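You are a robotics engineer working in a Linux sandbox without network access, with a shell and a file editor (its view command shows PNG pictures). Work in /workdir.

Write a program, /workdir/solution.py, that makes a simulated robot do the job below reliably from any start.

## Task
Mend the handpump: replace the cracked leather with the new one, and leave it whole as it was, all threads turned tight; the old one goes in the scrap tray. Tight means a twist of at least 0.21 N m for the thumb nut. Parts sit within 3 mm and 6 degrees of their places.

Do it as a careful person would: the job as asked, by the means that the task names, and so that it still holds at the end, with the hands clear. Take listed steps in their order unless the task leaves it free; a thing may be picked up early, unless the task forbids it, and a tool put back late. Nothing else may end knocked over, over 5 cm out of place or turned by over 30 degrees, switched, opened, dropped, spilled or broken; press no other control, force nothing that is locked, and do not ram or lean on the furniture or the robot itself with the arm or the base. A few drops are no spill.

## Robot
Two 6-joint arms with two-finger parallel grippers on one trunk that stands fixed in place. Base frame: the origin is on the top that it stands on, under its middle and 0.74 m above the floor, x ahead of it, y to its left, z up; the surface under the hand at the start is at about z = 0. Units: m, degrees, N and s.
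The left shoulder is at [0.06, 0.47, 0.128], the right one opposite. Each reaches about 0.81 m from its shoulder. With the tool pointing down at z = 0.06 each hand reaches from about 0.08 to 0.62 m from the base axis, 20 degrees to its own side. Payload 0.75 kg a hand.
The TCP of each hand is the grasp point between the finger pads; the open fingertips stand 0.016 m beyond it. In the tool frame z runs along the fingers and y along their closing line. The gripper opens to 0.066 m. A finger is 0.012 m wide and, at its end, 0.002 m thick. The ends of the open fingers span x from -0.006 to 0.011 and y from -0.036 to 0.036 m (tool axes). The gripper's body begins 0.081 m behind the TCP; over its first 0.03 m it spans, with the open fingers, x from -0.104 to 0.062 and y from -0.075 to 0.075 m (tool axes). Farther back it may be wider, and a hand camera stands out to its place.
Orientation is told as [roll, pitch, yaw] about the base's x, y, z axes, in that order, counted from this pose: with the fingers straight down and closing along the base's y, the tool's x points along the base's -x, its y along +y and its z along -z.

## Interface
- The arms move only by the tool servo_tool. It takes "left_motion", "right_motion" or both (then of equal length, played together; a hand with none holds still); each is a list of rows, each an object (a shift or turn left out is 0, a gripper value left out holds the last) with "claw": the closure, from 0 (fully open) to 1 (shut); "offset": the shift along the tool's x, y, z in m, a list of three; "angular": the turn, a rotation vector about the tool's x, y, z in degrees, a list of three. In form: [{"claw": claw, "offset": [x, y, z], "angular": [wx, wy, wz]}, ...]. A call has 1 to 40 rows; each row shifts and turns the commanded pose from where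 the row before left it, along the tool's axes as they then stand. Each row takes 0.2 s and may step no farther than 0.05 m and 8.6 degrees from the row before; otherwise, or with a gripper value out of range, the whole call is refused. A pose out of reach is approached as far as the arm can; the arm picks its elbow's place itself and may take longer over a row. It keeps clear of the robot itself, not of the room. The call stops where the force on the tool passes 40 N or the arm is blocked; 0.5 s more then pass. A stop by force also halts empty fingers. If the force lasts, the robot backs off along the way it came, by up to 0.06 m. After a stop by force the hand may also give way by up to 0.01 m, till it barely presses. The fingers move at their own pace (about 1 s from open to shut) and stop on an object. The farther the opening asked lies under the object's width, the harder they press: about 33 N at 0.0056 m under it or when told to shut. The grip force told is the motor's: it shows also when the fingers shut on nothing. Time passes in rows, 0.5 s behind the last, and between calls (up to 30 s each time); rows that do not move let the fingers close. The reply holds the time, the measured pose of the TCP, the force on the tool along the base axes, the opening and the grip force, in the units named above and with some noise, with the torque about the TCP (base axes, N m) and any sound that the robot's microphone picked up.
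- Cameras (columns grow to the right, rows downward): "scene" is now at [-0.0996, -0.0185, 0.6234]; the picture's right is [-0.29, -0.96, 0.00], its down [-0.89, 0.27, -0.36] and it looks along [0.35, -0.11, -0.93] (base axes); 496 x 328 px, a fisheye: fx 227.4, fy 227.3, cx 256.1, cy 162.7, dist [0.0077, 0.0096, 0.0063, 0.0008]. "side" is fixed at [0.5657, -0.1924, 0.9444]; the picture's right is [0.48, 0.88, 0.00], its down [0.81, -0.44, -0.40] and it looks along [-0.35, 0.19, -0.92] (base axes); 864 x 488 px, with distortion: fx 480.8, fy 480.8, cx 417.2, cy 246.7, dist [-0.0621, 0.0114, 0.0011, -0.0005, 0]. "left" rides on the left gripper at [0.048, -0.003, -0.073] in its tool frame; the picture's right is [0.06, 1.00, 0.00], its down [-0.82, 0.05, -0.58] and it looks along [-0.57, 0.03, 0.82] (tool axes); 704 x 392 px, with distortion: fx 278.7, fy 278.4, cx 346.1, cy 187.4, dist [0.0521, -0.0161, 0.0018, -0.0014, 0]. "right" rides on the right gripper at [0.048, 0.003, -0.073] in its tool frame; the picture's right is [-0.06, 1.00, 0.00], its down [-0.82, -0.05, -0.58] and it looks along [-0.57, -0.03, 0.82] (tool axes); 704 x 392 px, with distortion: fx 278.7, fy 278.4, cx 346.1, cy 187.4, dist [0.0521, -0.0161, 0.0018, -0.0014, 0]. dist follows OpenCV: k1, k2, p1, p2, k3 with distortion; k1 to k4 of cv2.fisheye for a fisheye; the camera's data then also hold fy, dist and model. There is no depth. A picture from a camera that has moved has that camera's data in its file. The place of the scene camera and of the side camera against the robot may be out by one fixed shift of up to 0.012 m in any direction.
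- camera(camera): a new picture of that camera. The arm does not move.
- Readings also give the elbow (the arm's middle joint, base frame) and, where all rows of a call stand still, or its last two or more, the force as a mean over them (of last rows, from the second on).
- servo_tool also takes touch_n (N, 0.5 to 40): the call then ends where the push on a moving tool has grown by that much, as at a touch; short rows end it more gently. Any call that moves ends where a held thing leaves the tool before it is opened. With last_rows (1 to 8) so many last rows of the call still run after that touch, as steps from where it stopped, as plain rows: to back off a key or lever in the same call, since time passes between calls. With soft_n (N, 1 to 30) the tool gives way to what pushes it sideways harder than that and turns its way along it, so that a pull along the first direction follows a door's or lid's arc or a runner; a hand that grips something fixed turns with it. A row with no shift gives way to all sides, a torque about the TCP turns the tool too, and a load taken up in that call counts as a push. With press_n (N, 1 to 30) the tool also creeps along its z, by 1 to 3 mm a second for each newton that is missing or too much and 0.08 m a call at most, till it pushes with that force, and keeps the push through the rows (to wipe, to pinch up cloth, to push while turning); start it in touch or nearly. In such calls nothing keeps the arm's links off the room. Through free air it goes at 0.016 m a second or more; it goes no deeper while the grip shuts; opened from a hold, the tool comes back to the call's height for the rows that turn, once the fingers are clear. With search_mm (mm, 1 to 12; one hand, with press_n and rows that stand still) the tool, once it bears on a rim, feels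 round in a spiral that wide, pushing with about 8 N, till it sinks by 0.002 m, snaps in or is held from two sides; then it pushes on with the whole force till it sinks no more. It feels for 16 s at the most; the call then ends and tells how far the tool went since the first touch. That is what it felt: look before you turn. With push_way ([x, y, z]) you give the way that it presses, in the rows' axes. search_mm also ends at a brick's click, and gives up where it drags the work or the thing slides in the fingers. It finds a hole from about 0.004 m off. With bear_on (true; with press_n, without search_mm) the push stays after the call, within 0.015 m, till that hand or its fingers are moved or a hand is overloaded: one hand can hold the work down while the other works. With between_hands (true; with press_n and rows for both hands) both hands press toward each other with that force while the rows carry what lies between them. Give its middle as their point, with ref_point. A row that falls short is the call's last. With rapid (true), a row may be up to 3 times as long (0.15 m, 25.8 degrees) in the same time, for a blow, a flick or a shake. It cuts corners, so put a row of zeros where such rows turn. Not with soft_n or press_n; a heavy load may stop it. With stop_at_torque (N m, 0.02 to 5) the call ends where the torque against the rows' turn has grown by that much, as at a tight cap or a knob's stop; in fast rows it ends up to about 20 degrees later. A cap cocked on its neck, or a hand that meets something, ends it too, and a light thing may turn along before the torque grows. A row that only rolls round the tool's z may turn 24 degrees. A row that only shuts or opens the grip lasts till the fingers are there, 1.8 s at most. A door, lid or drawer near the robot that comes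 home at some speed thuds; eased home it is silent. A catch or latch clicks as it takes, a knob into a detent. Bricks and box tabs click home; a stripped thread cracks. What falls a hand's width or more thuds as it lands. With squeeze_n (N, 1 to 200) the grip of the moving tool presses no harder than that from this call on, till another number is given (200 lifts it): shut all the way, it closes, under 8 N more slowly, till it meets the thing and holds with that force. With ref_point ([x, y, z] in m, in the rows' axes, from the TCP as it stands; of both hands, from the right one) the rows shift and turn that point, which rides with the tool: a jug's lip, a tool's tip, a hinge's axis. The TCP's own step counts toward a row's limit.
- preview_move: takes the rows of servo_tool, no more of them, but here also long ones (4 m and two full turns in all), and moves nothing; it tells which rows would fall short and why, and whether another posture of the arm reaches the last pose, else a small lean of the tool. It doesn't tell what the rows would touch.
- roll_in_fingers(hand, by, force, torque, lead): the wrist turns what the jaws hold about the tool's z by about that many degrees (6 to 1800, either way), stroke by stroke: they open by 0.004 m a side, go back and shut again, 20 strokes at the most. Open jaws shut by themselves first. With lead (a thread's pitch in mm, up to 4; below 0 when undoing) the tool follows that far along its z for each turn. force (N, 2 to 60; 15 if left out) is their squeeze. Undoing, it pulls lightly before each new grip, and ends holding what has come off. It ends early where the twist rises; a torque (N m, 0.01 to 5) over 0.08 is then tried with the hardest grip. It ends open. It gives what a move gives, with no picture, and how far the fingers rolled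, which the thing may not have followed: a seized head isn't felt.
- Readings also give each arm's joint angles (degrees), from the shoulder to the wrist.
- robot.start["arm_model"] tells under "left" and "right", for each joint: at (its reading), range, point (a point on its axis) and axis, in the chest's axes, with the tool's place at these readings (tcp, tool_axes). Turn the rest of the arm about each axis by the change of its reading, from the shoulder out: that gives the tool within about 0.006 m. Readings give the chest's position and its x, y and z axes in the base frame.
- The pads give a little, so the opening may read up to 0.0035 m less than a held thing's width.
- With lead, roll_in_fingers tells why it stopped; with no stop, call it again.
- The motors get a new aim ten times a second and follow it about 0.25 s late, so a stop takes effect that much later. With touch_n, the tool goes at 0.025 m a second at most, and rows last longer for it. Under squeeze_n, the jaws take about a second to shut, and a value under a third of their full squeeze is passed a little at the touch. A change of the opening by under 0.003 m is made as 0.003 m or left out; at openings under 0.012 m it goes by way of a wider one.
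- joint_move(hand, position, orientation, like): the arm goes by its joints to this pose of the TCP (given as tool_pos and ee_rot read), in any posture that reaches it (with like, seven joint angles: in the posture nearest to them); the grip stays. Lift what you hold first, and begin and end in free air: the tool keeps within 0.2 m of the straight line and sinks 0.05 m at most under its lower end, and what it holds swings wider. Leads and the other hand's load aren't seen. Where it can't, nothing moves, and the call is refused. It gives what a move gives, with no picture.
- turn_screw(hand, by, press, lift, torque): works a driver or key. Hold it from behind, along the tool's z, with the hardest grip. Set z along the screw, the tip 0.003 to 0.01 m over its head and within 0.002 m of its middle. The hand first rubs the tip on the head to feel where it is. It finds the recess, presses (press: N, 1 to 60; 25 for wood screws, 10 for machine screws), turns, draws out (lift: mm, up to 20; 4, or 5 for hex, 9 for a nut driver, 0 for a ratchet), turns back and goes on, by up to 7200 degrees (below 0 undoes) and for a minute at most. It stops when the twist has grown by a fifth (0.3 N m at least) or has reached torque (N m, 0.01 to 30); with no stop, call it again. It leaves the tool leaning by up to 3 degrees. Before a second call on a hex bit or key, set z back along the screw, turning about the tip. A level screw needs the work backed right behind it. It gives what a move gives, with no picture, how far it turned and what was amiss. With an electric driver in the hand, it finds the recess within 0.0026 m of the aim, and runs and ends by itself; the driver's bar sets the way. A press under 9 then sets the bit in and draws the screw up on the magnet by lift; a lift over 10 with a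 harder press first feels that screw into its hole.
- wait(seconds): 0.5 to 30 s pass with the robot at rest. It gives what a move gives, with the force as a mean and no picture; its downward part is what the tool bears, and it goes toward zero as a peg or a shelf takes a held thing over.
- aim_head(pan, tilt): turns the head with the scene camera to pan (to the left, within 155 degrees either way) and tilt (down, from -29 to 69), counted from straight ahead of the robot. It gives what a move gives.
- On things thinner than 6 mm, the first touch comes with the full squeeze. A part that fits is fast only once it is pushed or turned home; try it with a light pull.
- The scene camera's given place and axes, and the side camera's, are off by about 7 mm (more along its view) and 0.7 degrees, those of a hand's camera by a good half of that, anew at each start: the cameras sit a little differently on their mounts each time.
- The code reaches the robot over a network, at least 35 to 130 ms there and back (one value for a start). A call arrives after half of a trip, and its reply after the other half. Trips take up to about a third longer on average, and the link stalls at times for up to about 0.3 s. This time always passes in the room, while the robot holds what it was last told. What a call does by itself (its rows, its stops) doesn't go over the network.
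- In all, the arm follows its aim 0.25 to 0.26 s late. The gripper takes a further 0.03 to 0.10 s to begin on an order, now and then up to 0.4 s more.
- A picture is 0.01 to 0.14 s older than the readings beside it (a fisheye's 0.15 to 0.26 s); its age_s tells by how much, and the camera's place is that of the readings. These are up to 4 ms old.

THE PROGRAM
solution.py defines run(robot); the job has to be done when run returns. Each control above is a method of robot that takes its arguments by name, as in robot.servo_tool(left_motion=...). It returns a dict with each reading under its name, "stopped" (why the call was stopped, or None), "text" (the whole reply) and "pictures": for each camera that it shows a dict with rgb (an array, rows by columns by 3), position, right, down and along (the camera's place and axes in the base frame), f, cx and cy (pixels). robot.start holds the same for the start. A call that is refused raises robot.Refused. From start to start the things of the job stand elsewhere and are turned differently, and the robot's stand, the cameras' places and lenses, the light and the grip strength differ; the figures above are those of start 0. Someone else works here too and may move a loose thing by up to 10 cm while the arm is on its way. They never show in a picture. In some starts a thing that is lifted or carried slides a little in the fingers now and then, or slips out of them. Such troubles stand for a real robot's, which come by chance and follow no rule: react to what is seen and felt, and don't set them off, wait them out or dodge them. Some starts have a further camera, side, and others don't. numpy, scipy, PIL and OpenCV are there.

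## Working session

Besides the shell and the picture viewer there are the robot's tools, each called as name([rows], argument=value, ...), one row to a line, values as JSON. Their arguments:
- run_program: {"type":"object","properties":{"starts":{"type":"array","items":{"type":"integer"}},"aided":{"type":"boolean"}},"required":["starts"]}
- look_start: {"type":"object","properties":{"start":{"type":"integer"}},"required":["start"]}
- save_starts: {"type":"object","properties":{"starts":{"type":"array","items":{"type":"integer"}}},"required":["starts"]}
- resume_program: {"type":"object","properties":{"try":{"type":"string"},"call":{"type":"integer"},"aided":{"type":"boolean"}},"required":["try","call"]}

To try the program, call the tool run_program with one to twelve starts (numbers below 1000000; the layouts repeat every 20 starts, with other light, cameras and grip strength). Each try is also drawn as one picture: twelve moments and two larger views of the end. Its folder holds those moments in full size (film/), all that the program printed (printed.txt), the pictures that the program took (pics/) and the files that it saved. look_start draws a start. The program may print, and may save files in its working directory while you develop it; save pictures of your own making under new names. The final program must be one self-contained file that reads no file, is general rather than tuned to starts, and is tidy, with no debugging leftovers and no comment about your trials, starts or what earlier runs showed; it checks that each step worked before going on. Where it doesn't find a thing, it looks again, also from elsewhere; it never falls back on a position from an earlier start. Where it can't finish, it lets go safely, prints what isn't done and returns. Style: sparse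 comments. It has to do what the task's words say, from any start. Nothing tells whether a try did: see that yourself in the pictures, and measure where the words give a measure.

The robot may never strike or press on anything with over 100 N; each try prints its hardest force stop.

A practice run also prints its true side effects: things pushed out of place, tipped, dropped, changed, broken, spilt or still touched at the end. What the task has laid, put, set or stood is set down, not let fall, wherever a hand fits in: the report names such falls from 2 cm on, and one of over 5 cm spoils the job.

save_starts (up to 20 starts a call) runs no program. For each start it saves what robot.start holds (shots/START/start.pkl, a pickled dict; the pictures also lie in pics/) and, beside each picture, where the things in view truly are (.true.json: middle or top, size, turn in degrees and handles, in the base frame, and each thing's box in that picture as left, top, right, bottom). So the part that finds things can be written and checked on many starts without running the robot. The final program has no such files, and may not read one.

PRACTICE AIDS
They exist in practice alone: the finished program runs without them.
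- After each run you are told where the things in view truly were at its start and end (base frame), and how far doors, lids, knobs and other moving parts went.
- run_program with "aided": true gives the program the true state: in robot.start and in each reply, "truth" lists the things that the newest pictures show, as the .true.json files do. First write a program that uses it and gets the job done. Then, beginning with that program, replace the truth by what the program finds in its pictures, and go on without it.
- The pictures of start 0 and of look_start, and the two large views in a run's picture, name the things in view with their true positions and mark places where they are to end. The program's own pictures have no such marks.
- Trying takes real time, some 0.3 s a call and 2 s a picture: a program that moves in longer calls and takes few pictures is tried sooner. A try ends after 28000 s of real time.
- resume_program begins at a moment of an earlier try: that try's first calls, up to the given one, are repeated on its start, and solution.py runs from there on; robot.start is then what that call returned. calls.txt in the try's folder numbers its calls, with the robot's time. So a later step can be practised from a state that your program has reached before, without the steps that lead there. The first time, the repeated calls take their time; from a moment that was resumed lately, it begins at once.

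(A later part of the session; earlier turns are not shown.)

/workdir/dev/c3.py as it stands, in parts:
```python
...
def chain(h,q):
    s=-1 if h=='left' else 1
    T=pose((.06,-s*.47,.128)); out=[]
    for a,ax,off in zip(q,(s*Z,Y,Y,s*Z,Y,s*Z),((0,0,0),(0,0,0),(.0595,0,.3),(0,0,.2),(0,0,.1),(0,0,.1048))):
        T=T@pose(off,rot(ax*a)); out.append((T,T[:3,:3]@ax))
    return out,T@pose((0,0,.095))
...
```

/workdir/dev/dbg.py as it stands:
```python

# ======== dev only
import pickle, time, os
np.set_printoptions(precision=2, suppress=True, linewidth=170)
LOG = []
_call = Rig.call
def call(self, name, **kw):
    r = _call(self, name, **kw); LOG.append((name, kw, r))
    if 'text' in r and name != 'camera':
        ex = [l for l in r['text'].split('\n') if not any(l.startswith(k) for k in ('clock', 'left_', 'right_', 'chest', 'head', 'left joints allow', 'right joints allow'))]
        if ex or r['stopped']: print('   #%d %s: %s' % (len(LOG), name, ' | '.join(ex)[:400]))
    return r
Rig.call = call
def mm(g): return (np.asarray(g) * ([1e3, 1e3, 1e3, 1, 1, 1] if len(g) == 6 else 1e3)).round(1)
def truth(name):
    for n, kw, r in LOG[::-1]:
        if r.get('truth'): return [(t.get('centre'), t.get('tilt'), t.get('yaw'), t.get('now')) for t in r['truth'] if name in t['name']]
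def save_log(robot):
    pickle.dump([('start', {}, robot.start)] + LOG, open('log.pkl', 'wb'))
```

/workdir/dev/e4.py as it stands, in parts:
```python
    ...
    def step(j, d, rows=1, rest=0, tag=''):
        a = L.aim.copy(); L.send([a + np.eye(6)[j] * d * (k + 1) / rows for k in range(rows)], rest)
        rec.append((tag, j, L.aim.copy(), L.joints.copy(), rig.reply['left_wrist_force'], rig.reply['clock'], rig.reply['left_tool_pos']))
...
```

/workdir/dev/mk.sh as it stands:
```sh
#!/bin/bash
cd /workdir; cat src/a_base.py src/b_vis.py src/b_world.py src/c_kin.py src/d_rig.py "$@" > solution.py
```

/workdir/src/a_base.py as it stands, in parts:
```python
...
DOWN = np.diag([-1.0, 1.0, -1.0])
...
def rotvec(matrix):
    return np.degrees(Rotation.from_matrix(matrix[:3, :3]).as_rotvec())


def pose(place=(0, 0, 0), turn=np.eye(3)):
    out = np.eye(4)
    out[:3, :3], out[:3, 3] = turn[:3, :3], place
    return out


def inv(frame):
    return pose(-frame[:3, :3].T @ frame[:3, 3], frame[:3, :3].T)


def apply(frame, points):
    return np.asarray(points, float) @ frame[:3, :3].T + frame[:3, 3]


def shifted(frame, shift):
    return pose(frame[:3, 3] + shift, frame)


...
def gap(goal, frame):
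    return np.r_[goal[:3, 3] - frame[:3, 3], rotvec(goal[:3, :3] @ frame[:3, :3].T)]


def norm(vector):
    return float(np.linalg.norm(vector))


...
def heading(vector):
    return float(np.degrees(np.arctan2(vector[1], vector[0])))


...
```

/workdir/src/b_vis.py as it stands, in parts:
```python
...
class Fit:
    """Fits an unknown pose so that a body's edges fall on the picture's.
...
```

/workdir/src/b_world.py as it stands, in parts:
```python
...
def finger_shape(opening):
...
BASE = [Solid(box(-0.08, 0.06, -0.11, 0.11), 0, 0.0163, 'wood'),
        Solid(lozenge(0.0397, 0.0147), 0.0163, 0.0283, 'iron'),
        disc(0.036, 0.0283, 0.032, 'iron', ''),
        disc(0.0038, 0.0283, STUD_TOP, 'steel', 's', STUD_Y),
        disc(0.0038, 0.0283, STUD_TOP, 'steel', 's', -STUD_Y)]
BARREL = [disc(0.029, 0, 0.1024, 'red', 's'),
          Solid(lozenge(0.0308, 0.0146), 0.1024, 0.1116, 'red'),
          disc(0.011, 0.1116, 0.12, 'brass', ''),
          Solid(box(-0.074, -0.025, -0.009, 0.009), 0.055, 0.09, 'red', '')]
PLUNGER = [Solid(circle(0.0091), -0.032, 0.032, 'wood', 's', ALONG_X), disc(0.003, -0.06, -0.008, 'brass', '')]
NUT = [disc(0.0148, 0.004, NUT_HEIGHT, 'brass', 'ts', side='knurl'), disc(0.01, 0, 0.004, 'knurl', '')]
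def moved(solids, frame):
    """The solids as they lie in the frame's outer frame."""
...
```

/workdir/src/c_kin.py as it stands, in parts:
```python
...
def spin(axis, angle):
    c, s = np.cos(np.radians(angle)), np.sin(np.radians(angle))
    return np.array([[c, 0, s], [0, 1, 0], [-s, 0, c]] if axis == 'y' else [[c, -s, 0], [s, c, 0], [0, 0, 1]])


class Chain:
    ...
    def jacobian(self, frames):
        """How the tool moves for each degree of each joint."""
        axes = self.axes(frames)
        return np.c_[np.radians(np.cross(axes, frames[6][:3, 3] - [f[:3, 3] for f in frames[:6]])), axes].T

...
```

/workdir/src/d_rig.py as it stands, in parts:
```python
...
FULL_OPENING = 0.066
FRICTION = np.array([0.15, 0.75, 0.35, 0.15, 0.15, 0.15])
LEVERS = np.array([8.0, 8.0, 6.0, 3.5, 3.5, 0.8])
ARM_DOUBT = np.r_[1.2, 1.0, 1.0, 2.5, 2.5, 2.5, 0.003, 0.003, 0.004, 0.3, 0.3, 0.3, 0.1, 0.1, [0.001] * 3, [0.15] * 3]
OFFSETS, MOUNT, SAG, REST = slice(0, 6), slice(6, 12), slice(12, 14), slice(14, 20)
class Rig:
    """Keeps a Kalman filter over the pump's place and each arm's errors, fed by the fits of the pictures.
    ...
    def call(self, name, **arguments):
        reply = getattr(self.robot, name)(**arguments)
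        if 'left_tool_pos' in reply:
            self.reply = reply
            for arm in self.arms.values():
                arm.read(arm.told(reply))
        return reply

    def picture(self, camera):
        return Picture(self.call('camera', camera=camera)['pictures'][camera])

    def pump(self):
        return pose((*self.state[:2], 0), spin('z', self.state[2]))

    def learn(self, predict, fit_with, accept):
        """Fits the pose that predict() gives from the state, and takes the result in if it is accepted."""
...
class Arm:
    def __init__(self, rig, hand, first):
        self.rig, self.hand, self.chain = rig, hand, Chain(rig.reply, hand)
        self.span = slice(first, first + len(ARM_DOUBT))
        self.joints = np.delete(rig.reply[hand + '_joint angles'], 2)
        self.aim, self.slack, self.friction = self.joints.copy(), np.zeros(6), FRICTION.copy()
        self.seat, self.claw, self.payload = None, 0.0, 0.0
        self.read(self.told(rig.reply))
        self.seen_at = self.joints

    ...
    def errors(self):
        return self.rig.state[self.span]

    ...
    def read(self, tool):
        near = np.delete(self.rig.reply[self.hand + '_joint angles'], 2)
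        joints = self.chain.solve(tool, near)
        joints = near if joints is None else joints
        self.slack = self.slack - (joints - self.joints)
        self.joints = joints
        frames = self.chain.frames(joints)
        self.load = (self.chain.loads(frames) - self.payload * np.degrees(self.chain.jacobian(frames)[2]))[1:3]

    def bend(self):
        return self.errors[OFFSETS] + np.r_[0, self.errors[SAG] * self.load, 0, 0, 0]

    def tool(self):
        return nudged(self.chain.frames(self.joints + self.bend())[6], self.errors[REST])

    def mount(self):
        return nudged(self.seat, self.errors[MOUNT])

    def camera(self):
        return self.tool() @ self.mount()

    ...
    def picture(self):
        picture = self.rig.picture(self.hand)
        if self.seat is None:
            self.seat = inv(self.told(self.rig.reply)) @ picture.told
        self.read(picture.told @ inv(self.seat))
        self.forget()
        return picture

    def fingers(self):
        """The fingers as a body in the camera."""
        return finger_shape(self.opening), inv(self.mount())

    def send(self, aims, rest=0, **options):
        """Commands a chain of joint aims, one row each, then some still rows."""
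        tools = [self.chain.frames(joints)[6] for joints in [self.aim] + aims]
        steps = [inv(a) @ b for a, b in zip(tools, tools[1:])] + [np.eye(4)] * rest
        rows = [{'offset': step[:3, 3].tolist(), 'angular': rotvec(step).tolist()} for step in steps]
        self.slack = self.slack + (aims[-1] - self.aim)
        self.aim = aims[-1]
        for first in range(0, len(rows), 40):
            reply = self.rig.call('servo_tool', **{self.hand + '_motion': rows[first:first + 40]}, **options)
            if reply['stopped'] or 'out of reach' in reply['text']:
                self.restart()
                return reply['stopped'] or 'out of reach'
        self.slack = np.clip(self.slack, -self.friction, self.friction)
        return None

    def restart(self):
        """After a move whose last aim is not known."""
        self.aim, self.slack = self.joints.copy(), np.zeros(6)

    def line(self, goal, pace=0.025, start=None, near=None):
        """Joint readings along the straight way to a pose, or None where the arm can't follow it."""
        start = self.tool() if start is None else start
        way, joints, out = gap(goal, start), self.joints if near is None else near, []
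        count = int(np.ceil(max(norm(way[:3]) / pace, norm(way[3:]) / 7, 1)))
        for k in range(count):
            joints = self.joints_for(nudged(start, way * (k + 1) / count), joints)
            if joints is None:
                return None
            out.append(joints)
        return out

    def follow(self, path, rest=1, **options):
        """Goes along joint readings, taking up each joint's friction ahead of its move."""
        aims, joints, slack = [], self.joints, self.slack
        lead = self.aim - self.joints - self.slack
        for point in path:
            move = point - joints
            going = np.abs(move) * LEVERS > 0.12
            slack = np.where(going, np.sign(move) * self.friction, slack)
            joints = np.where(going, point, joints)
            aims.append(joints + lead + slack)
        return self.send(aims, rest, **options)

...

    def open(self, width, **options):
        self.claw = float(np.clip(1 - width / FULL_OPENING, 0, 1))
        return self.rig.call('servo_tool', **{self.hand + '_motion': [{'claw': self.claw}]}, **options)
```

View /workdir/tmp/a.png

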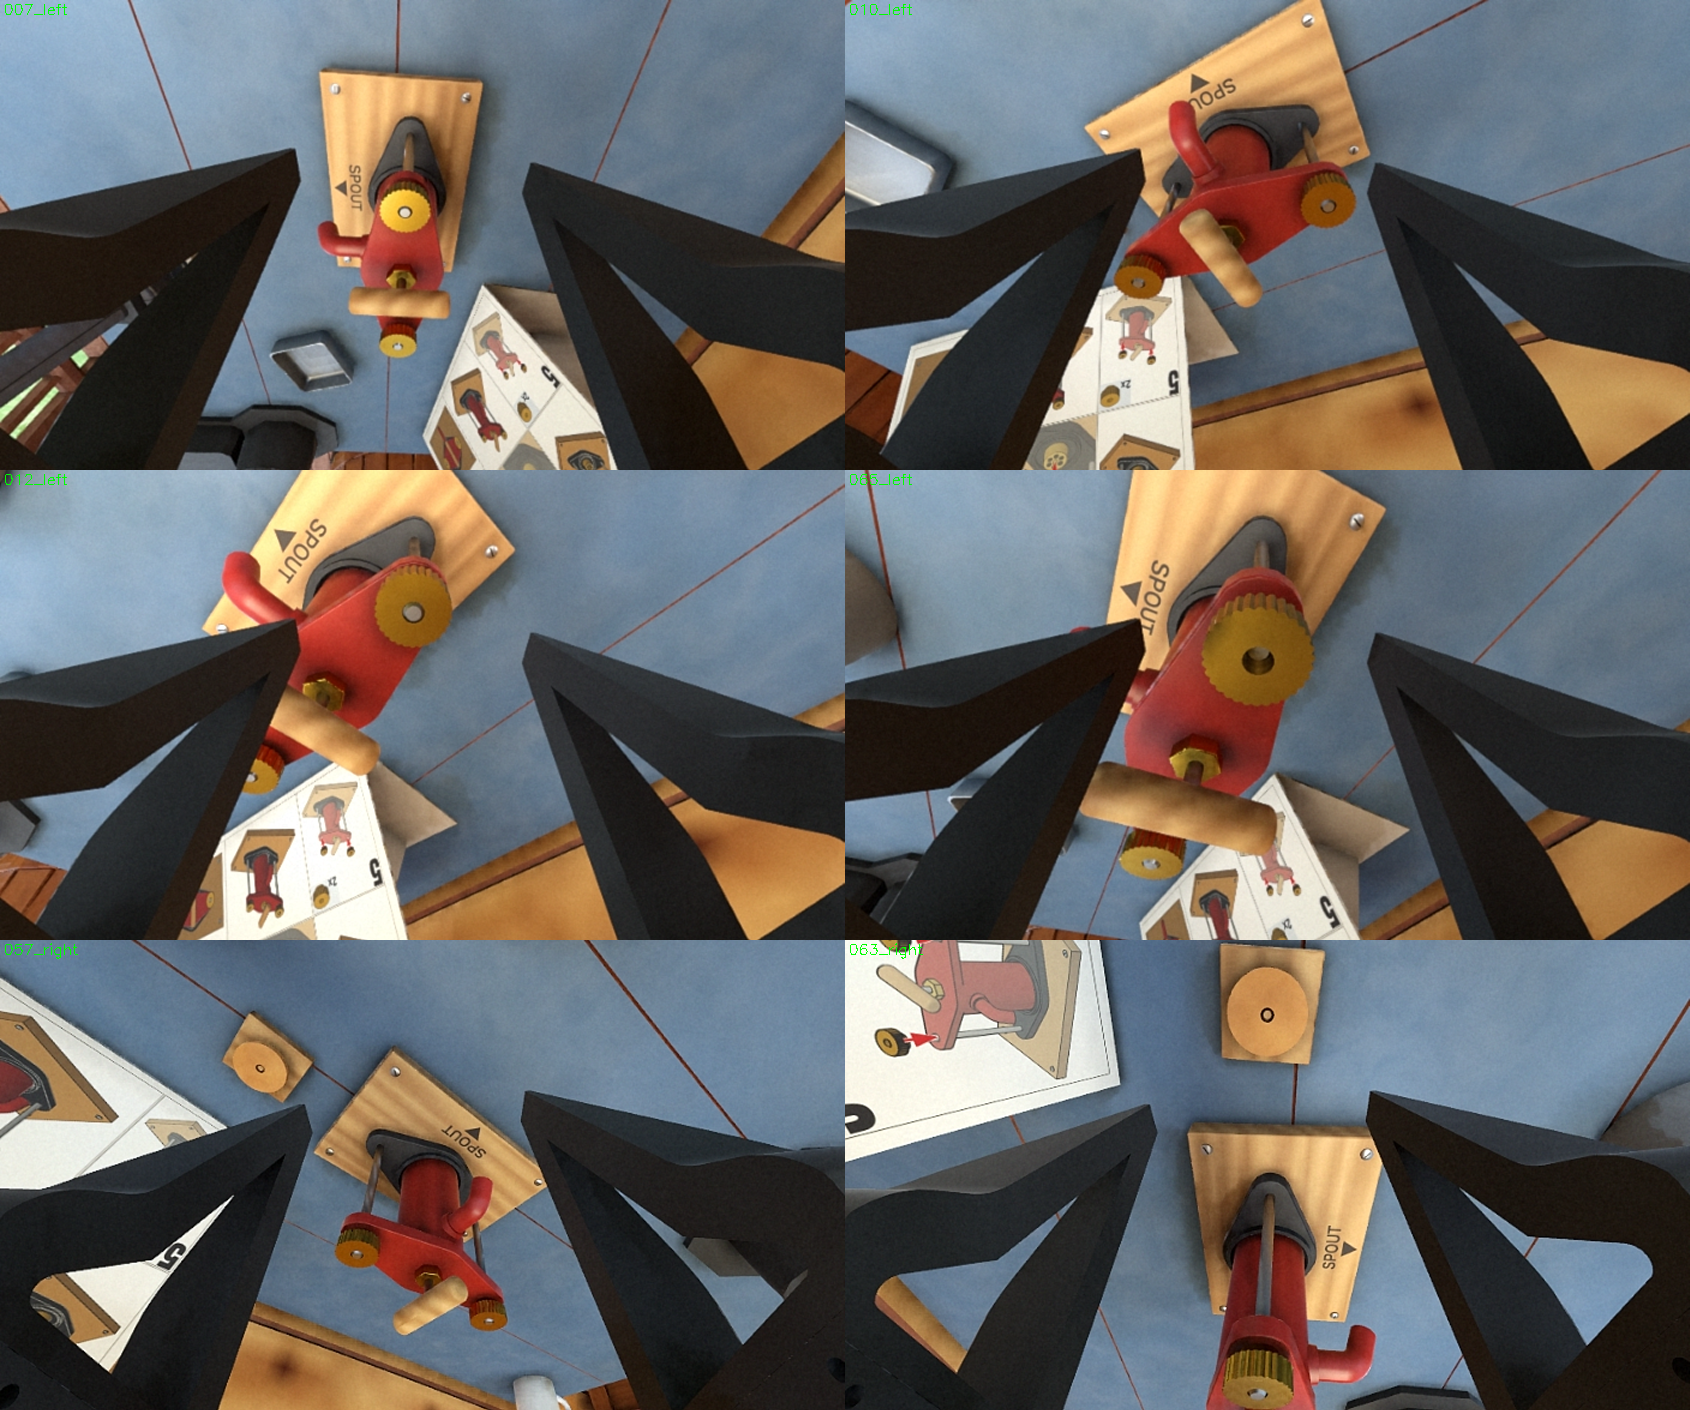

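```bash
cd /workdir; python3 - <<'EOF'
s=open('src/d_rig.py').read()
s=s.replace("""FRICTION = np.array([0.15, 0.75, 0.35, 0.15, 0.15, 0.15])
""","""DRAG = np.array([0.14, 0.88, 0.3, 0.12, 0.12, 0.12])  # how far a joint that has slid trails its aim
JUMP = np.array([0.12, 0.24, 0.18, 0.3, 0.3, 0.3])  # the least that a sticking joint moves
""")
s=s.replace("""        self.aim, self.slack, self.friction = self.joints.copy(), np.zeros(6), FRICTION.copy()
""","""        self.aim, self.lead = self.joints.copy(), np.zeros(6)
""")
s=s.replace("""        self.slack = self.slack - (joints - self.joints)
""","")
a=s.index("    def send(self"); b=s.index("    def line(self")
s=s[:a]+'''    def send(self, aims, rest=0, **options):
        """Commands a chain of joint aims, one row each, then some still rows. Tells what stopped it, if anything."""
        tools = [self.chain.frames(joints)[6] for joints in [self.aim] + aims]
        steps = [inv(a) @ b for a, b in zip(tools, tools[1:])] + [np.eye(4)] * rest
        rows = [{'offset': step[:3, 3].tolist(), 'angular': rotvec(step).tolist()} for step in steps]
        self.aim = aims[-1]
        for first in range(0, len(rows), 40):
            reply = self.rig.call('servo_tool', **{self.hand + '_motion': rows[first:first + 40]}, **options)
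            if reply['stopped'] or 'out of reach' in reply['text']:
                self.restart()
                return reply['stopped'] or 'out of reach'
        return None

    def restart(self):
        """After a move whose last aim is not known."""
        self.aim, self.lead = self.joints.copy(), np.zeros(6)

'''+s[b:]
a=s.index("    def follow(self"); b=s.index("    def open(self")
s=s[:a]+'''    def follow(self, path, rest=1, free=True, **options):
        """Goes along joint readings, aiming each joint ahead by its sag and friction.

        In free air the lag that is left at the end tells the sag.
        """
        aims, joints, start, way = [], self.joints, self.joints, np.zeros(6)
        for point in path:
            going = np.abs(point - joints) > 0.3 * JUMP
            way, joints = np.where(going, np.sign(point - joints), way), np.where(going, point, joints)
            aims.append(joints + self.lead + way * DRAG)
        if len(path) == 1:
            aims[0] += way * np.maximum(0.3 * JUMP - way * (aims[0] - self.aim), 0)
        stop = self.send(aims, rest, **options)
        if free and not stop:
            lag = self.aim - self.joints
            slid = (way != 0) & (np.abs(self.joints - start) > 0.5 * JUMP)
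            self.lead = np.where(slid, lag - way * DRAG, np.clip(self.lead, lag - DRAG - JUMP, lag + DRAG + JUMP))
        return stop

    def move(self, goal, pace=0.025, rest=1, **options):
        path = self.line(goal, pace)
        if path is None:
            return 'out of reach'
        return self.follow(path, rest, **options)

    def settle(self, goal, side=0.6, height=1.5, turn=0.8, point=(0, 0, 0), tries=12):
        """Brings a point of the tool to where it is at the goal pose, within so many mm and degrees.

        Each try moves those joints whose jumps are likely to leave the least error.
        """
        scale = 1 / np.array([side / 1000, side / 1000, height / 1000, turn, turn, turn])
        for attempt in range(tries + 1):
            miss = gap(goal @ pose(point), self.tool() @ pose(point)) * scale
            if max(norm(miss[:2]), abs(miss[2]), norm(miss[3:])) < 1 + 0.05 * attempt:
                return True
            frames = self.chain.frames(self.joints + self.bend())
            slope = self.chain.jacobian(frames[:6] + [frames[6] @ pose(point)]) * scale[:, None]
            options = []
            for chosen in np.array(list(itertools.product((0, 1), repeat=6)))[1:]:
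                move = np.linalg.lstsq(slope * chosen, miss, rcond=1e-4)[0]
                move = chosen * np.sign(move) * np.maximum(np.abs(move), JUMP)
                options.append((norm(miss - slope @ move) ** 2 + norm(slope * chosen * 0.4 * JUMP) ** 2, move))
            move = min(options, key=lambda option: option[0])[1]
            count = int(np.abs(move * LEVERS).max() / 10) + 1
            if attempt == tries or self.follow([self.joints + move * (k + 1) / count for k in range(count)]):
                return False

'''+s[b:]
open('src/d_rig.py','w').write(s)
EOF
cat > dev/common.py <<'EOF'

def tool_at(p, yaw, lean=0): return pose(p, spin('z', yaw) @ spin('y', lean) @ DOWN)
def run(robot):
    rig = Rig(robot)
    try: go(rig, robot)
    finally: save_log(robot)
def calib(rig, arm):
    pic = arm.picture()
    f = rig.learn(arm.mount, lambda fr, c: Fit(pic, finger_shape(arm.opening), fr, c, inv, lambda _: []), lambda f: f.support > .4)
    print('fingers', f and (round(f.support, 2), f.count), mm(arm.errors[MOUNT]))
def sight(rig, arm, solids, others=[]):
    pic = arm.picture()
    f = rig.learn(lambda: inv(rig.pump()) @ arm.camera(), lambda fr, c: Fit(pic, solids, fr, c, inv, lambda _: [arm.fingers()] + others), lambda f: f.support > .4 and f.count > 30)
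    LOG[-1][2]['cam'] = inv(rig.pump()) @ arm.camera(); LOG[-1][2]['mount'] = arm.mount(); LOG[-1][2]['opening'] = arm.opening; LOG[-1][2]['pump'] = rig.pump()
    print('sight #%d' % len(LOG), f and (round(f.support, 2), f.count, round(f.surprise, 1), mm(gap(f.frame, f.start))))
def show(arm, goal, tag=''):
    r = arm.rig.reply; h = arm.hand
    print(tag, '#%d' % len(LOG), r['clock'], 'miss', mm(gap(goal, arm.tool())), 'F', r[h + '_wrist_force'], r[h + '_ft_torque'], 'w', arm.opening, r[h + '_grasp_force'], 'q', arm.joints.round(0))
def whole(nuts=(-1, 1)):
    return BASE + moved(BARREL, pose((0, 0, .03))) + moved(PLUNGER, pose((0, 0, .17))) + sum([moved(NUT, pose((0, s * .064, .142))) for s in nuts], [])
def st(arm, g, **kw):
    n = len(LOG); arm.move(g); ok = arm.settle(g, **kw); show(arm, g, 'settle %d %s' % (len(LOG) - n, ok))
EOF
cat > dev/e5.py <<'EOF'
def go(rig, robot):
    L, R = rig.arms['left'], rig.arms['right']
    rig.state[:2] = [t['centre'][:2] for t in robot.start['truth'] if 'plunger' in t['name']][0]
    rig.call('wait', seconds=1)
    calib(rig, L); calib(rig, R)
    R.move(tool_at((.25, -.4, .33), 0))
    P = rig.pump
    for p, yaw in (((0, .12, .25), -90), ((-.06, .05, .24), -30)):
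        g = P() @ tool_at(p, yaw); L.move(g, rest=3); sight(rig, L, whole())
    nuts = [-1, 1]
    for s, yaw, park in ((1, -50, (0, .2, 0)), (-1, -50, (.07, .2, 0))):
        L.open(.046)
        for z in (.22, .185, .163):
            st(L, P() @ tool_at((0, s * .064, z), yaw), side=2 if z > .2 else .6); sight(rig, L, whole(nuts))
        st(L, P() @ tool_at((0, s * .064, z), yaw))
        nuts.remove(s)
        for k in range(2):
            r = rig.call('roll_in_fingers', hand='left', by=-1800, lead=-1.25, force=30)
            L.restart(); show(L, P() @ tool_at((0, s * .064, z), yaw), 'rolled'); sight(rig, L, whole(nuts)); print(truth('nut'))
            if L.opening < .034: break
        else:
            L.move(pose(apply(P(), (0, s * .064, .21)), L.tool()))
            for z in (.19, .171): st(L, P() @ tool_at((0, s * .064, z), yaw)); sight(rig, L, whole(nuts))
            L.open(0, squeeze_n=30)
        for k in range(4):
            g = shifted(L.tool(), .008 * Z); L.move(g, pace=.004); show(L, g, 'lift')
        sight(rig, L, whole(nuts)); print(truth('nut'))
        L.move(pose(apply(P(), (0, s * .064, .25)), L.tool())); L.move(P() @ tool_at((0, s * .064, .25), yaw))
        L.move(P() @ tool_at(np.add(park, (0, 0, .25)), yaw))
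        st(L, P() @ tool_at(np.add(park, (0, 0, .04)), yaw), side=2); sight(rig, L, whole(nuts)); print(truth('nut'))
        for z in (.03, .026, .022, .018):
            g = P() @ tool_at(np.add(park, (0, 0, z)), yaw); L.move(g, rest=3, free=False); show(L, g, 'down')
        L.open(.046); L.move(shifted(L.tool(), .06 * Z)); sight(rig, L, whole(nuts)); print(truth('nut'))
        L.move(P() @ tool_at(np.add(park, (0, 0, .25)), yaw))
    L.open(.04)
    for z in (.25, .2, .177):
        st(L, P() @ tool_at((0, 0, z), 0)); sight(rig, L, whole(nuts))
    L.open(0, squeeze_n=200)
    g = L.tool()
    for k in range(1, 16):
        L.move(shifted(g, k * .008 * Z), pace=.004, rest=2); show(L, shifted(g, k * .008 * Z), 'lift')
        if k % 3 == 0: sight(rig, L, BASE); print(truth('barrel'), truth('plunger')); rig.picture('side')
    L.move(P() @ tool_at((0, 0, .36), 0)); L.move(P() @ tool_at((0, .28, .36), 0)); sight(rig, L, BASE); rig.picture('side')
    for p, yaw, lean in (((0, -.1, .2), 90, 0), ((-.04, -.04, .17), 30, -10), ((-.04, 0, .12), 0, -25), ((-.02, 0, .085), 0, -30)):
        R.move(P() @ tool_at(p, yaw, lean), rest=3); sight(rig, R, BASE)
    print(LOG[-1][2]['truth'])
EOF
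dev/mk.sh dev/dbg.py dev/common.py dev/e5.py
```

```text
(no output)
```

run_program(starts=[1], aided=true)

```text
start 1: the program ran to its end; ended at 473 s after 153 calls; force stops 0; side effects: lift pump barrel plunger is still touched; picture: runs/006_start1/film.png
truly, at the start (base frame, m): new leather middle [0.278, -0.088, 0.023], turned -93.0 degrees; pump barrel middle [0.254, 0.1, 0.09], turned -90.0 degrees; thumb nut middle [0.275, 0.164, 0.15], turned -90.0 degrees; thumb nut middle [0.275, 0.036, 0.15], turned -90.0 degrees; lift pump scrap top [0.145, -0.215, 0.004], turned -68.0 degrees; pump plunger middle [0.275, 0.1, 0.117], slid to -0.0 (shut 0.0, open 0.04); peg board middle [0.278, -0.088, 0.012], turned -93.0 degrees; handpump leaflet middle [0.452, -0.259, 0.133], turned -97.0 degrees; scrap tray middle [0.145, -0.215, 0.013], turned -68.0 degrees
truly, at the end (base frame, m): new leather middle [0.278, -0.088, 0.023], turned -93.0 degrees; pump barrel middle [0.253, 0.1, 0.09], turned -89.0 degrees; thumb nut middle [0.275, 0.164, 0.153], turned -31.0 degrees; thumb nut middle [0.275, 0.036, 0.151], turned -52.0 degrees; lift pump scrap top [0.145, -0.215, 0.004], turned -68.0 degrees; pump plunger middle [0.275, 0.1, 0.149], slid to 0.032 (shut 0.0, open 0.04); peg board middle [0.278, -0.088, 0.012], turned -93.0 degrees; scrap tray middle [0.145, -0.215, 0.013], turned -68.0 degrees; handpump leaflet middle [0.452, -0.259, 0.133], turned -97.0 degrees
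truly, parts that move: pump plunger slides from 0 (shut) to 40 (open) mm: -0 at the start, -0 to 40 on the way, 32 at the end
, 8.6, -6.1] [-0.18, -0.14, 0.0] w 0.0 24.9 q [ 61.  15.  62.  -0. 102.  60.]
sight #135 None
[([0.253, 0.101, 0.09], 0, -90.0, None)] [([0.274, 0.101, 0.15], None, None, 0.0325)]
lift #137 451.8 miss [-0.4  0.1 -0.2 -0.   0.1  0.1] F [-4.9, 7.5, -5.9] [-0.17, -0.11, -0.05] w 0.0 25.5 q [ 61.  15.  60.  -0. 103.  60.]
lift #138 453.2 miss [ 0.2 -0.7 -0.9 -0.   0.1  0.1] F [-4.6, 9.4, -7.0] [-0.22, -0.15, -0.01] w 0.0 25.1 q [ 61.  16.  58.  -0. 105.  60.]
lift #139 454.6 miss [-0.5  0.1  0.3 -0.   0.1  0.1] F [-4.5, 8.1, -7.1] [-0.17, -0.15, 0.02] w 0.0 25.2 q [ 61.  16.  55.  -0. 107.  60.]
sight #140 None
[([0.253, 0.101, 0.09], 0, -90.0, None)] [([0.274, 0.101, 0.15], None, None, 0.0325)]
   #142 servo_tool: left hand out of reach, approached as far as the arm can: row 3 (row 3: joint 5 at its end (1 is at the shoulder); short by 0.004 m and 0.0 degrees)
sight #144 (0.55, 98, 1.1, array([ 0.4,  0.8, -0.1,  0.1,  0. ,  0. ]))
sight #147 (0.42, 193, 2.2, array([-5.7,  6.5,  6.1,  0.4, -3.7,  2.4]))
sight #149 (0.56, 194, 1.2, array([-0.6,  1.7,  0.1, -0.2, -0. ,  0. ]))
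sight #151 (0.67, 187, 1.0, array([-1.1, -0.6,  0.1,  0. ,  0. , -0.1]))
sight #153 (0.62, 150, 0.6, array([-0.4, -0. ,  0.1, -0. ,  0. ,  0.1]))
[{'name': 'new leather', 'centre': [0.278, -0.088, 0.023], 'size': [0.044, 0.044, 0.005], 'yaw': -93.0, 'tilt': 0, 'foot_top_z': [0.02, 0.025]}, {'name': 'pump barrel', 'centre': [0.253, 0.1, 0.09], 'size': [0.158, 0.105, 0.12], 'yaw': -89.0, 'tilt': 0, 'foot_top_z': [0.03, 0.151]}, {'name': 'thumb nut', 'centre': [0.275, 0.164, 0.153], 'size': [0.03, 0.03, 0.016], 'yaw': -31.0, 'tilt': 0, 'foot_top_z': [0.145, 0.161]}, {'name': 'thumb nut', 'centre': [0.275, 0.036, 0.151], 'size': [0.03, 0.03, 0.016], 'yaw': -52.0, 'tilt': 0, 'foot_top_z': [0.143, 0.159]}, {'name': 'lift pump scrap', 'top': [0.145, -0.215, 0.004], 'size': [0.104, 0.084], 'yaw': -68.0}, {'name': 'pump plunger', 'centre': [0.275, 0.1, 0.149], 'handles': [[0.275, 0.1, 0.202]], 'moves': 'slides', 'axis': [0.0, -0.01, 1.0], 'now': 0.032, 'shut_open': [0.0, 0.04]}, {'name': 'peg board', 'centre': [0.278, -0.088, 0.012], 'size': [0.06, 0.056, 0.024], 'yaw': -93.0, 'tilt': 0, 'foot_top_z': [0.0, 0.024]}, {'name': 'scrap tray', 'centre': [0.145, -0.215, 0.013], 'size': [0.11, 0.09, 0.026], 'yaw': -68.0, 'tilt': 0, 'foot_top_z': [0.0, 0.026]}, {'name': 'handpump leaflet', 'centre': [0.452, -0.259, 0.133], 'size': [0.42, 0.193, 0.265], 'yaw': -97.0, 'tilt': 0, 'foot_top_z': [0.0, 0.265]}]
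```

```bash
cd /workdir; cat runs/006_start1/printed.txt | cut -c1-330 | head -90
```

```text
fingers (0.92, 161) [-0.2  0.1  1.  -0.2 -0.2 -0.1]
fingers (0.93, 153) [ 1.4  1.3 -4.1 -0.1  0.1  0.1]
sight #6 (0.78, 369, 1.2, array([4.4, 2.8, 6.1, 0.7, 0.7, 0.1]))
sight #8 (0.79, 378, 0.7, array([ 0.4,  0.2,  0.5,  0. ,  0.2, -0. ]))
settle 2 True #11 17.1 miss [ 0.3  0.5  0.  -0.2  0.3  0.3] F [-5.2, 6.2, -2.7] [0.12, 0.14, 0.03] w 0.0459 0.1 q [56.  2. 89. -1. 87.  6.]
sight #12 (0.81, 226, 0.5, array([ 0. , -0.2, -0.4,  0. , -0. ,  0. ]))
settle 4 True #16 21.6 miss [ 0.4  0.1  0.2  0.3 -0.1 -0.4] F [4.8, -6.4, 0.8] [0.08, -0.01, -0.06] w 0.0459 0.0 q [56.  2. 95.  0. 80.  6.]
sight #17 (0.71, 222, 0.6, array([-0.2,  0.2, -0.3,  0. ,  0. ,  0. ]))
settle 3 True #20 25.0 miss [ 0.4  0.   1.3 -0.4 -0.2  0.1] F [-0.6, -0.9, -3.1] [0.0, 0.05, 0.03] w 0.0459 0.1 q [56.  4. 98. -0. 77.  6.]
sight #21 (0.67, 229, 0.4, array([-0.1, -0.2,  0.1,  0. ,  0. ,  0. ]))
settle 1 True #22 26.3 miss [ 0.2  0.3  0.4 -0.1 -0.   0.1] F [0.0, -1.2, -2.0] [0.24, 0.1, 0.03] w 0.0459 0.0 q [56.  3. 99. -0. 76.  6.]
   #23 roll_in_fingers: fingers rolled: -254.0 | strokes: 5
rolled #23 104.0 miss [  -0.6   -3.7   -0.1    0.7   -0.5 -144.8] F [0.1, 0.2, 0.3] [0.08, 0.13, 0.03] w 0.066 0.0 q [ 55.   2. 100.  -0.  75. 150.]
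sight #24 (0.69, 83, 1.4, array([-0.6,  0.3, -0.4,  0.2,  0.2, -0. ]))
[([0.275, 0.164, 0.151], 0, 150.0, None), ([0.275, 0.036, 0.15], 0, -90.0, None)]
   #25 roll_in_fingers: fingers rolled: -541.0 | strokes: 5
rolled #25 192.5 miss [   0.5    2.6    8.7   -0.6   -0.5 -145.3] F [0.0, -0.1, -0.1] [-0.05, 0.04, -0.02] w 0.066 0.1 q [ 56.   4.  99.   0.  75. 151.]
sight #26 (0.56, 68, 1.1, array([-0.6,  0.3,  0.1, -0. , -0.1, -0. ]))
[([0.275, 0.164, 0.153], 0, -31.0, None), ([0.275, 0.036, 0.15], 0, -90.0, None)]
settle 2 True #29 200.2 miss [-0.5 -0.2  0.3 -0.2 -0.1 -0. ] F [3.0, -3.5, 2.3] [0.04, 0.09, -0.02] w 0.066 0.0 q [56.  3. 94. -0. 81.  6.]
sight #30 (0.66, 202, 1.0, array([ 0.1, -0.6,  0.4,  0.1, -0.1,  0. ]))
settle 8 True #38 208.5 miss [-0.3 -0.4 -0.1  0.   0.5 -0.2] F [0.8, 0.3, -0.8] [0.03, -0.02, -0.01] w 0.066 0.0 q [56.  3. 98. -1. 77.  6.]
sight #39 (0.64, 202, 0.4, array([-0.1, -0. , -0.1,  0. , -0. ,  0. ]))
lift #41 211.7 miss [ 0.8 -0.6  6.  -0.2 -0.2  0. ] F [0.6, -1.1, -23.6] [-0.32, -0.25, 0.03] w 0.0282 33.1 q [56.  3. 97. -0. 78.  6.]
   #42 servo_tool: stopped in row 4 (left hand): the held thing left the tool; the commanded pose is now the measured one
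lift #42 213.5 miss [-0.6 -0.  -4.   0.1  0.2  0. ] F [0.6, 1.4, -0.9] [-0.07, 0.02, 0.01] w 0.0 24.0 q [56.  2. 96. -1. 80.  6.]
lift #43 214.9 miss [ 0.6  0.6  1.9 -0.  -0.3  0. ] F [-0.9, 0.3, -3.7] [-0.12, -0.16, 0.01] w 0.0 23.2 q [56.  2. 94. -0. 81.  6.]
lift #44 216.3 miss [ 0.6 -0.6  2.7 -0.2 -0.2  0. ] F [1.2, -0.3, -4.4] [-0.13, -0.12, -0.01] w 0.0 23.7 q [56.  2. 94. -0. 83.  6.]
sight #45 (0.7, 166, 0.4, array([-0.1, -0.1, -0.3, -0. , -0. , -0. ]))
[([0.275, 0.164, 0.153], 0, -31.0, None), ([0.275, 0.036, 0.15], 0, -90.0, None)]
settle 1 True #49 223.6 miss [ 0.4 -0.7 -1.1  0.1 -0.  -0.2] F [0.2, -0.8, 4.3] [0.15, 0.17, -0.02] w 0.0 23.9 q [ 39.  -4. 134.   0.  49. -11.]
sight #50 None
[([0.275, 0.164, 0.153], 0, -31.0, None), ([0.275, 0.036, 0.15], 0, -90.0, None)]
down #51 225.3 miss [ 0.5  1.6  0.4  0.1 -0.1  0.3] F [0.6, 0.4, 3.7] [0.15, 0.18, -0.03] w 0.0 23.6 q [ 40.  -2. 135.   0.  46. -11.]
down #52 226.9 miss [ 1.1  0.8  1.1  0.  -0.2 -0. ] F [0.7, -1.4, 3.5] [0.11, 0.16, -0.01] w 0.0 23.6 q [ 40.  -2. 135.  -0.  45. -11.]
down #53 228.3 miss [ 1.   0.5  0.9  0.  -0.2 -0. ] F [0.2, -0.8, 4.2] [0.12, 0.17, 0.04] w 0.0 23.0 q [ 39.  -1. 136.  -0.  44. -11.]
down #54 229.7 miss [ 0.9  0.4  0.6  0.  -0.2 -0.1] F [0.4, -1.5, 10.2] [0.13, 0.15, -0.03] w 0.0 24.1 q [ 39.  -1. 136.  -0.  43. -11.]
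sight #57 (0.77, 67, 1.5, array([-1.2,  1.2, -0.9,  0.1,  0.1, -0. ]))
[([0.275, 0.164, 0.153], 0, -31.0, None), ([0.275, 0.036, 0.15], 0, -90.0, None)]
settle 2 True #61 240.7 miss [ 0.6 -0.1 -1.2 -0.1 -0.2  0.1] F [-1.3, 2.7, -1.0] [0.13, 0.01, 0.0] w 0.0459 0.0 q [65. 27. 54. -0. 98. 14.]
sight #62 (0.79, 146, 1.0, array([ 0.3, -0.9, -1.3,  0.1, -0. , -0. ]))
settle 2 True #64 243.2 miss [-0.5  0.   1.4 -0.2 -0.  -0.2] F [1.7, -4.3, -1.9] [-0.11, -0.07, 0.0] w 0.0459 0.0 q [64. 25. 63. -0. 90. 15.]
sight #65 (0.73, 159, 0.7, array([ 0. , -0.7,  0.1,  0. , -0. ,  0. ]))
settle 2 True #67 245.5 miss [-0.4 -0.1 -0.2  0.3  0.1  0. ] F [-2.1, 4.5, -2.4] [-0.14, -0.07, -0.02] w 0.0459 0.1 q [64. 25. 68. -0. 85. 14.]
sight #68 (0.63, 151, 0.7, array([-0.4, -0.4,  0. ,  0. , -0. ,  0. ]))
settle 1 True #69 246.8 miss [-0.1  0.1 -0.4  0.3  0.2  0.1] F [-2.6, 4.3, -1.2] [0.01, -0.01, -0.02] w 0.0459 0.0 q [64. 25. 68. -0. 85. 14.]
   #70 roll_in_fingers: fingers rolled: -324.0 | strokes: 6
rolled #70 324.9 miss [  -1.     1.9   -3.9    0.3   -0.2 -161. ] F [2.4, -3.2, 1.7] [0.12, 0.03, -0.02] w 0.066 0.0 q [ 64.  25.  66.  -0.  86. 175.]
sight #71 (0.62, 267, 1.3, array([-1.1, -0.3, -0.1,  0.1,  0. ,  0.1]))
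[([0.275, 0.164, 0.153], 0, -31.0, None), ([0.275, 0.036, 0.151], 0, -130.0, None)]
   #72 roll_in_fingers: fingers rolled: -124.0 | strokes: 5 | stopped: the arm has no room for the strokes
rolled #72 373.5 miss [   0.3    0.2   -7.3   -0.8   -0.6 -161.6] F [-1.8, 1.6, 0.8] [0.06, -0.39, -0.01] w 0.0291 32.6 q [ 64.  25.  66.   1.  87. 175.]
sight #73 (0.59, 177, 0.8, array([-0.1, -0.2, -0.3,  0. , -0. ,  0. ]))
[([0.275, 0.164, 0.153], 0, -31.0, None), ([0.275, 0.036, 0.152], 0, -7.0, None)]
lift #74 375.1 miss [ 0.3  0.6  8.2 -0.5 -0.4  0.1] F [-5.2, 5.6, -16.1] [-0.29, -0.3, -0.02] w 0.0291 33.2 q [ 64.  26.  65.   1.  88. 175.]
lift #75 376.4 miss [-0.   0.1  7.9 -0.6 -0.2 -0.1] F [-4.4, 5.2, -19.3] [-0.36, -0.2, 0.0] w 0.0291 33.0 q [ 64.  26.  64.   1.  89. 175.]
lift #76 377.8 miss [-0.1  0.2  7.8 -0.8 -0.4  0.1] F [-4.2, 5.8, -21.8] [-0.34, -0.13, 0.03] w 0.0291 33.1 q [ 64.  27.  63.   1.  90. 175.]
lift #77 379.2 miss [-0.3 -0.1  6.6 -1.3 -0.6  0.1] F [-6.0, 9.3, -23.8] [-0.33, -0.14, -0.04] w 0.0291 33.4 q [ 64.  28.  61.   1.  93. 175.]
sight #78 (0.6, 198, 0.8, array([-0.4, -0.1, -0.2,  0.1,  0. ,  0. ]))
[([0.275, 0.164, 0.153], 0, -31.0, None), ([0.275, 0.036, 0.152], 0, -7.0, None)]
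   #79 servo_tool: stopped in row 3 (left hand): the held thing left the tool; the commanded pose is now the measured one
settle 2 True #83 393.4 miss [-0.9  0.7 -0.3 -0.1 -0.  -0.1] F [2.8, -1.1, 0.2] [-0.13, -0.1, -0.02] w 0.0 23.5 q [ 31.   6. 122.  -0.  51. -19.]
sight #84 None
[([0.275, 0.164, 0.153], 0, -31.0, None), ([0.275, 0.036, 0.152], 0, -7.0, None)]
down #85 395.0 miss [-0.7 -0.1  1.  -0.1 -0.2 -0. ] F [1.0, -1.1, 2.9] [0.09, 0.22, 0.02] w 0.0 23.9 q [ 31.   7. 123.  -0.  49. -19.]
down #86 396.4 miss [-0.5 -0.6  1.  -0.1 -0.  -0.1] F [1.2, 0.2, 3.2] [0.1, 0.15, -0.01] w 0.0 23.4 q [ 31.   7. 123.  -0.  48. -19.]
down #87 397.8 miss [-0.3 -0.1  0.3 -0.1 -0.2 -0. ] F [1.2, -1.7, 3.4] [0.12, 0.21, -0.02] w 0.0 23.6 q [ 31.   8. 123.  -0.  47. -19.]
down #88 399.2 miss [-0.  -0.   0.7 -0.1 -0.  -0.1] F [0.1, 0.2, 3.5] [0.1, 0.2, 0.0] w 0.0 24.7 q [ 31.   8. 124.  -0.  46. -19.]
sight #91 None
[([0.275, 0.164, 0.153], 0, -31.0, None), ([0.275, 0.036, 0.152], 0, -7.0, None)]
settle 6 True #99 414.4 miss [ 0.5 -0.5  1.9 -0.8 -0.4 -0. ] F [6.2, -9.8, 3.6] [0.18, 0.13, 0.0] w 0.04 0.0 q [61. 14. 68. -0. 97. 61.]
sight #100 (0.73, 228, 1.1, array([ 0.4, -0.7,  0.1,  0.1, -0.1,  0.1]))
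settle 10 True #110 424.9 miss [0.  0.2 0.1 0.  0.5 0.2] F [-3.0, 6.5, -1.9] [-0.14, -0.07, -0.01] w 0.04 0.1 q [61. 13. 79. -0. 86. 60.]
sight #111 (0.71, 274, 0.7, array([-0.2, -0.4, -0.1,  0. , -0. ,  0.1]))
settle 3 True #114 428.2 miss [ 0.   0.1  1.  -0.3 -0.2  0. ] F [2.0, -5.5, 0.4] [0.06, 0.08, 0.0] w 0.04 0.0 q [61. 13. 83. -0. 82. 60.]
sight #115 (0.68, 273, 0.4, array([ 0.1, -0.1,  0.1,  0. , -0. ,  0. ]))
lift #117 431.2 miss [ 0.4  0.1  4.7  0.  -0.2  0. ] F [-0.6, -0.1, -13.7] [-0.13, -0.15, 0.08] w 0.017 32.7 q [61. 13. 82.  0. 83. 60.]
lift #118 433.0 miss [ 0.5  0.4  3.  -0.2 -0.3 -0.1] F [-1.5, 1.8, -17.3] [-0.35, -0.27, 0.1] w 0.017 33.3 q [61. 13. 80.  0. 85. 60.]
lift #119 434.6 miss [ 0.6  0.3  2.3 -0.2 -0.4 -0.1] F [-1.9, -0.1, -16.9] [-0.39, -0.28, 0.08] w 0.017 32.9 q [61. 13. 79.  0. 87. 60.]
sight #120 None
[([0.253, 0.101, 0.092], 0, -90.0, None)] [([0.275, 0.101, 0.139], None, None, 0.02)]
lift #122 436.6 miss [ 0.7  0.4  1.2 -0.3 -0.4  0. ] F [-2.5, 2.0, -17.6] [-0.35, -0.26, 0.04] w 0.017 32.4 q [61. 13. 77.  0. 89. 60.]
lift #123 438.2 miss [ 0.6  0.2  2.4 -0.3 -0.4  0. ] F [-3.2, 2.8, -17.6] [-0.1, -0.19, 0.07] w 0.017 33.1 q [61. 13. 75.  0. 90. 60.]
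lift #124 439.8 miss [ 0.6  0.3  6.2 -0.6 -0.6  0. ] F [-5.8, 6.6, -30.4] [-0.28, -0.32, 0.05] w 0.017 33.4 q [61. 14. 74.  0. 91. 60.]
sight #125 None
[([0.253, 0.101, 0.092], 0, -90.0, None)] [([0.275, 0.101, 0.159], None, None, 0.04)]
lift #127 442.1 miss [-0.3  0.9  5.2 -0.5 -0.7  0.3] F [-2.6, 1.7, -23.8] [-0.21, -0.06, -0.1] w 0.017 32.6 q [60. 14. 72.  0. 93. 60.]
   #128 servo_tool: stopped in row 4 (left hand): the held thing left the tool; the commanded pose is now the measured one
lift #128 443.8 miss [-0.3 -0.4 -9.2  1.3  0.9  0.3] F [3.3, -3.7, 4.2] [0.18, 0.07, -0.01] w 0.0 25.4 q [61. 12. 70. -0. 94. 60.]
lift #129 445.0 miss [-0.5  0.2  2.1 -0.2 -0.1 -0. ] F [-5.3, 7.7, -5.7] [-0.18, -0.13, 0.01] w 0.0 25.1 q [61. 14. 69. -0. 96. 60.]
```

```bash
cd /workdir; python3 - <<'EOF'
s=open('src/d_rig.py').read()
s=s.replace('''    def open(self, width''','''    def twist(self, angle, pace=20, **options):
        """Turns the last joint alone, to that reading."""
        way = np.eye(6)[5] * (angle - self.aim[5])
        count = int(abs(way[5]) / pace) + 1
        return self.send([self.aim + way * (k + 1) / count for k in range(count)], **options)

    def open(self, width''')
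open('src/d_rig.py','w').write(s)
s=open('dev/e5.py').read()
a=s.index("        st(L, P() @ tool_at((0, s * .064, z), yaw))\n        nuts.remove"); b=s.index("        for k in range(4):\n            g = shifted")
s=s[:a]+'''        nuts.remove(s); print(L.chain.limits, L.chain.sense)
        for k in range(11):
            L.twist(165 * L.chain.sense)
            z = .163 + min(k * .00115, .008)
            g = P() @ tool_at((0, s * .064, z), 0); g = g @ pose(turn=spin('z', heading((inv(g) @ L.tool())[:2, 0])))
            L.settle(g); sight(rig, L, whole(nuts) + moved(NUT, pose((0, s * .064, z - .021)))); L.settle(g); show(L, g, 'ready')
            L.open(0, squeeze_n=200); show(L, g, 'shut')
            L.twist(L.aim[5] - 30 * L.chain.sense, pace=10); show(L, g, 'first')
            L.twist(-165 * L.chain.sense); show(L, g, 'turned')
            g = L.tool(); L.move(shifted(g, .004 * Z), free=False, rest=2); show(L, g, 'pull')
            if L.tool()[2, 3] - g[2, 3] > .0025 and k > 4: break
            L.move(g, free=False); L.open(.046)
        print(truth('nut'))
'''+s[b:]
s=s.replace("L.move(P() @ tool_at((0, 0, .36), 0)); L.move(P() @ tool_at((0, .28, .36), 0))","L.move(P() @ tool_at((0, 0, .32), 0)); L.move(P() @ tool_at((0.03, .28, .32), 0))")
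s=s.replace("L.move(pose(apply(P(), (0, s * .064, .25)), L.tool())); L.move(P() @ tool_at((0, s * .064, .25), yaw))","L.move(pose(apply(P(), (0, s * .064, .25)), L.tool())); L.twist(0); L.move(P() @ tool_at((0, s * .064, .25), yaw))")
s=s.replace("    print(LOG[-1][2]['truth'])","    print(truth('crack'), truth('weight'))")
open('dev/e5.py','w').write(s)
EOF
dev/mk.sh dev/dbg.py dev/common.py dev/e5.py
```

```text
(no output)
```

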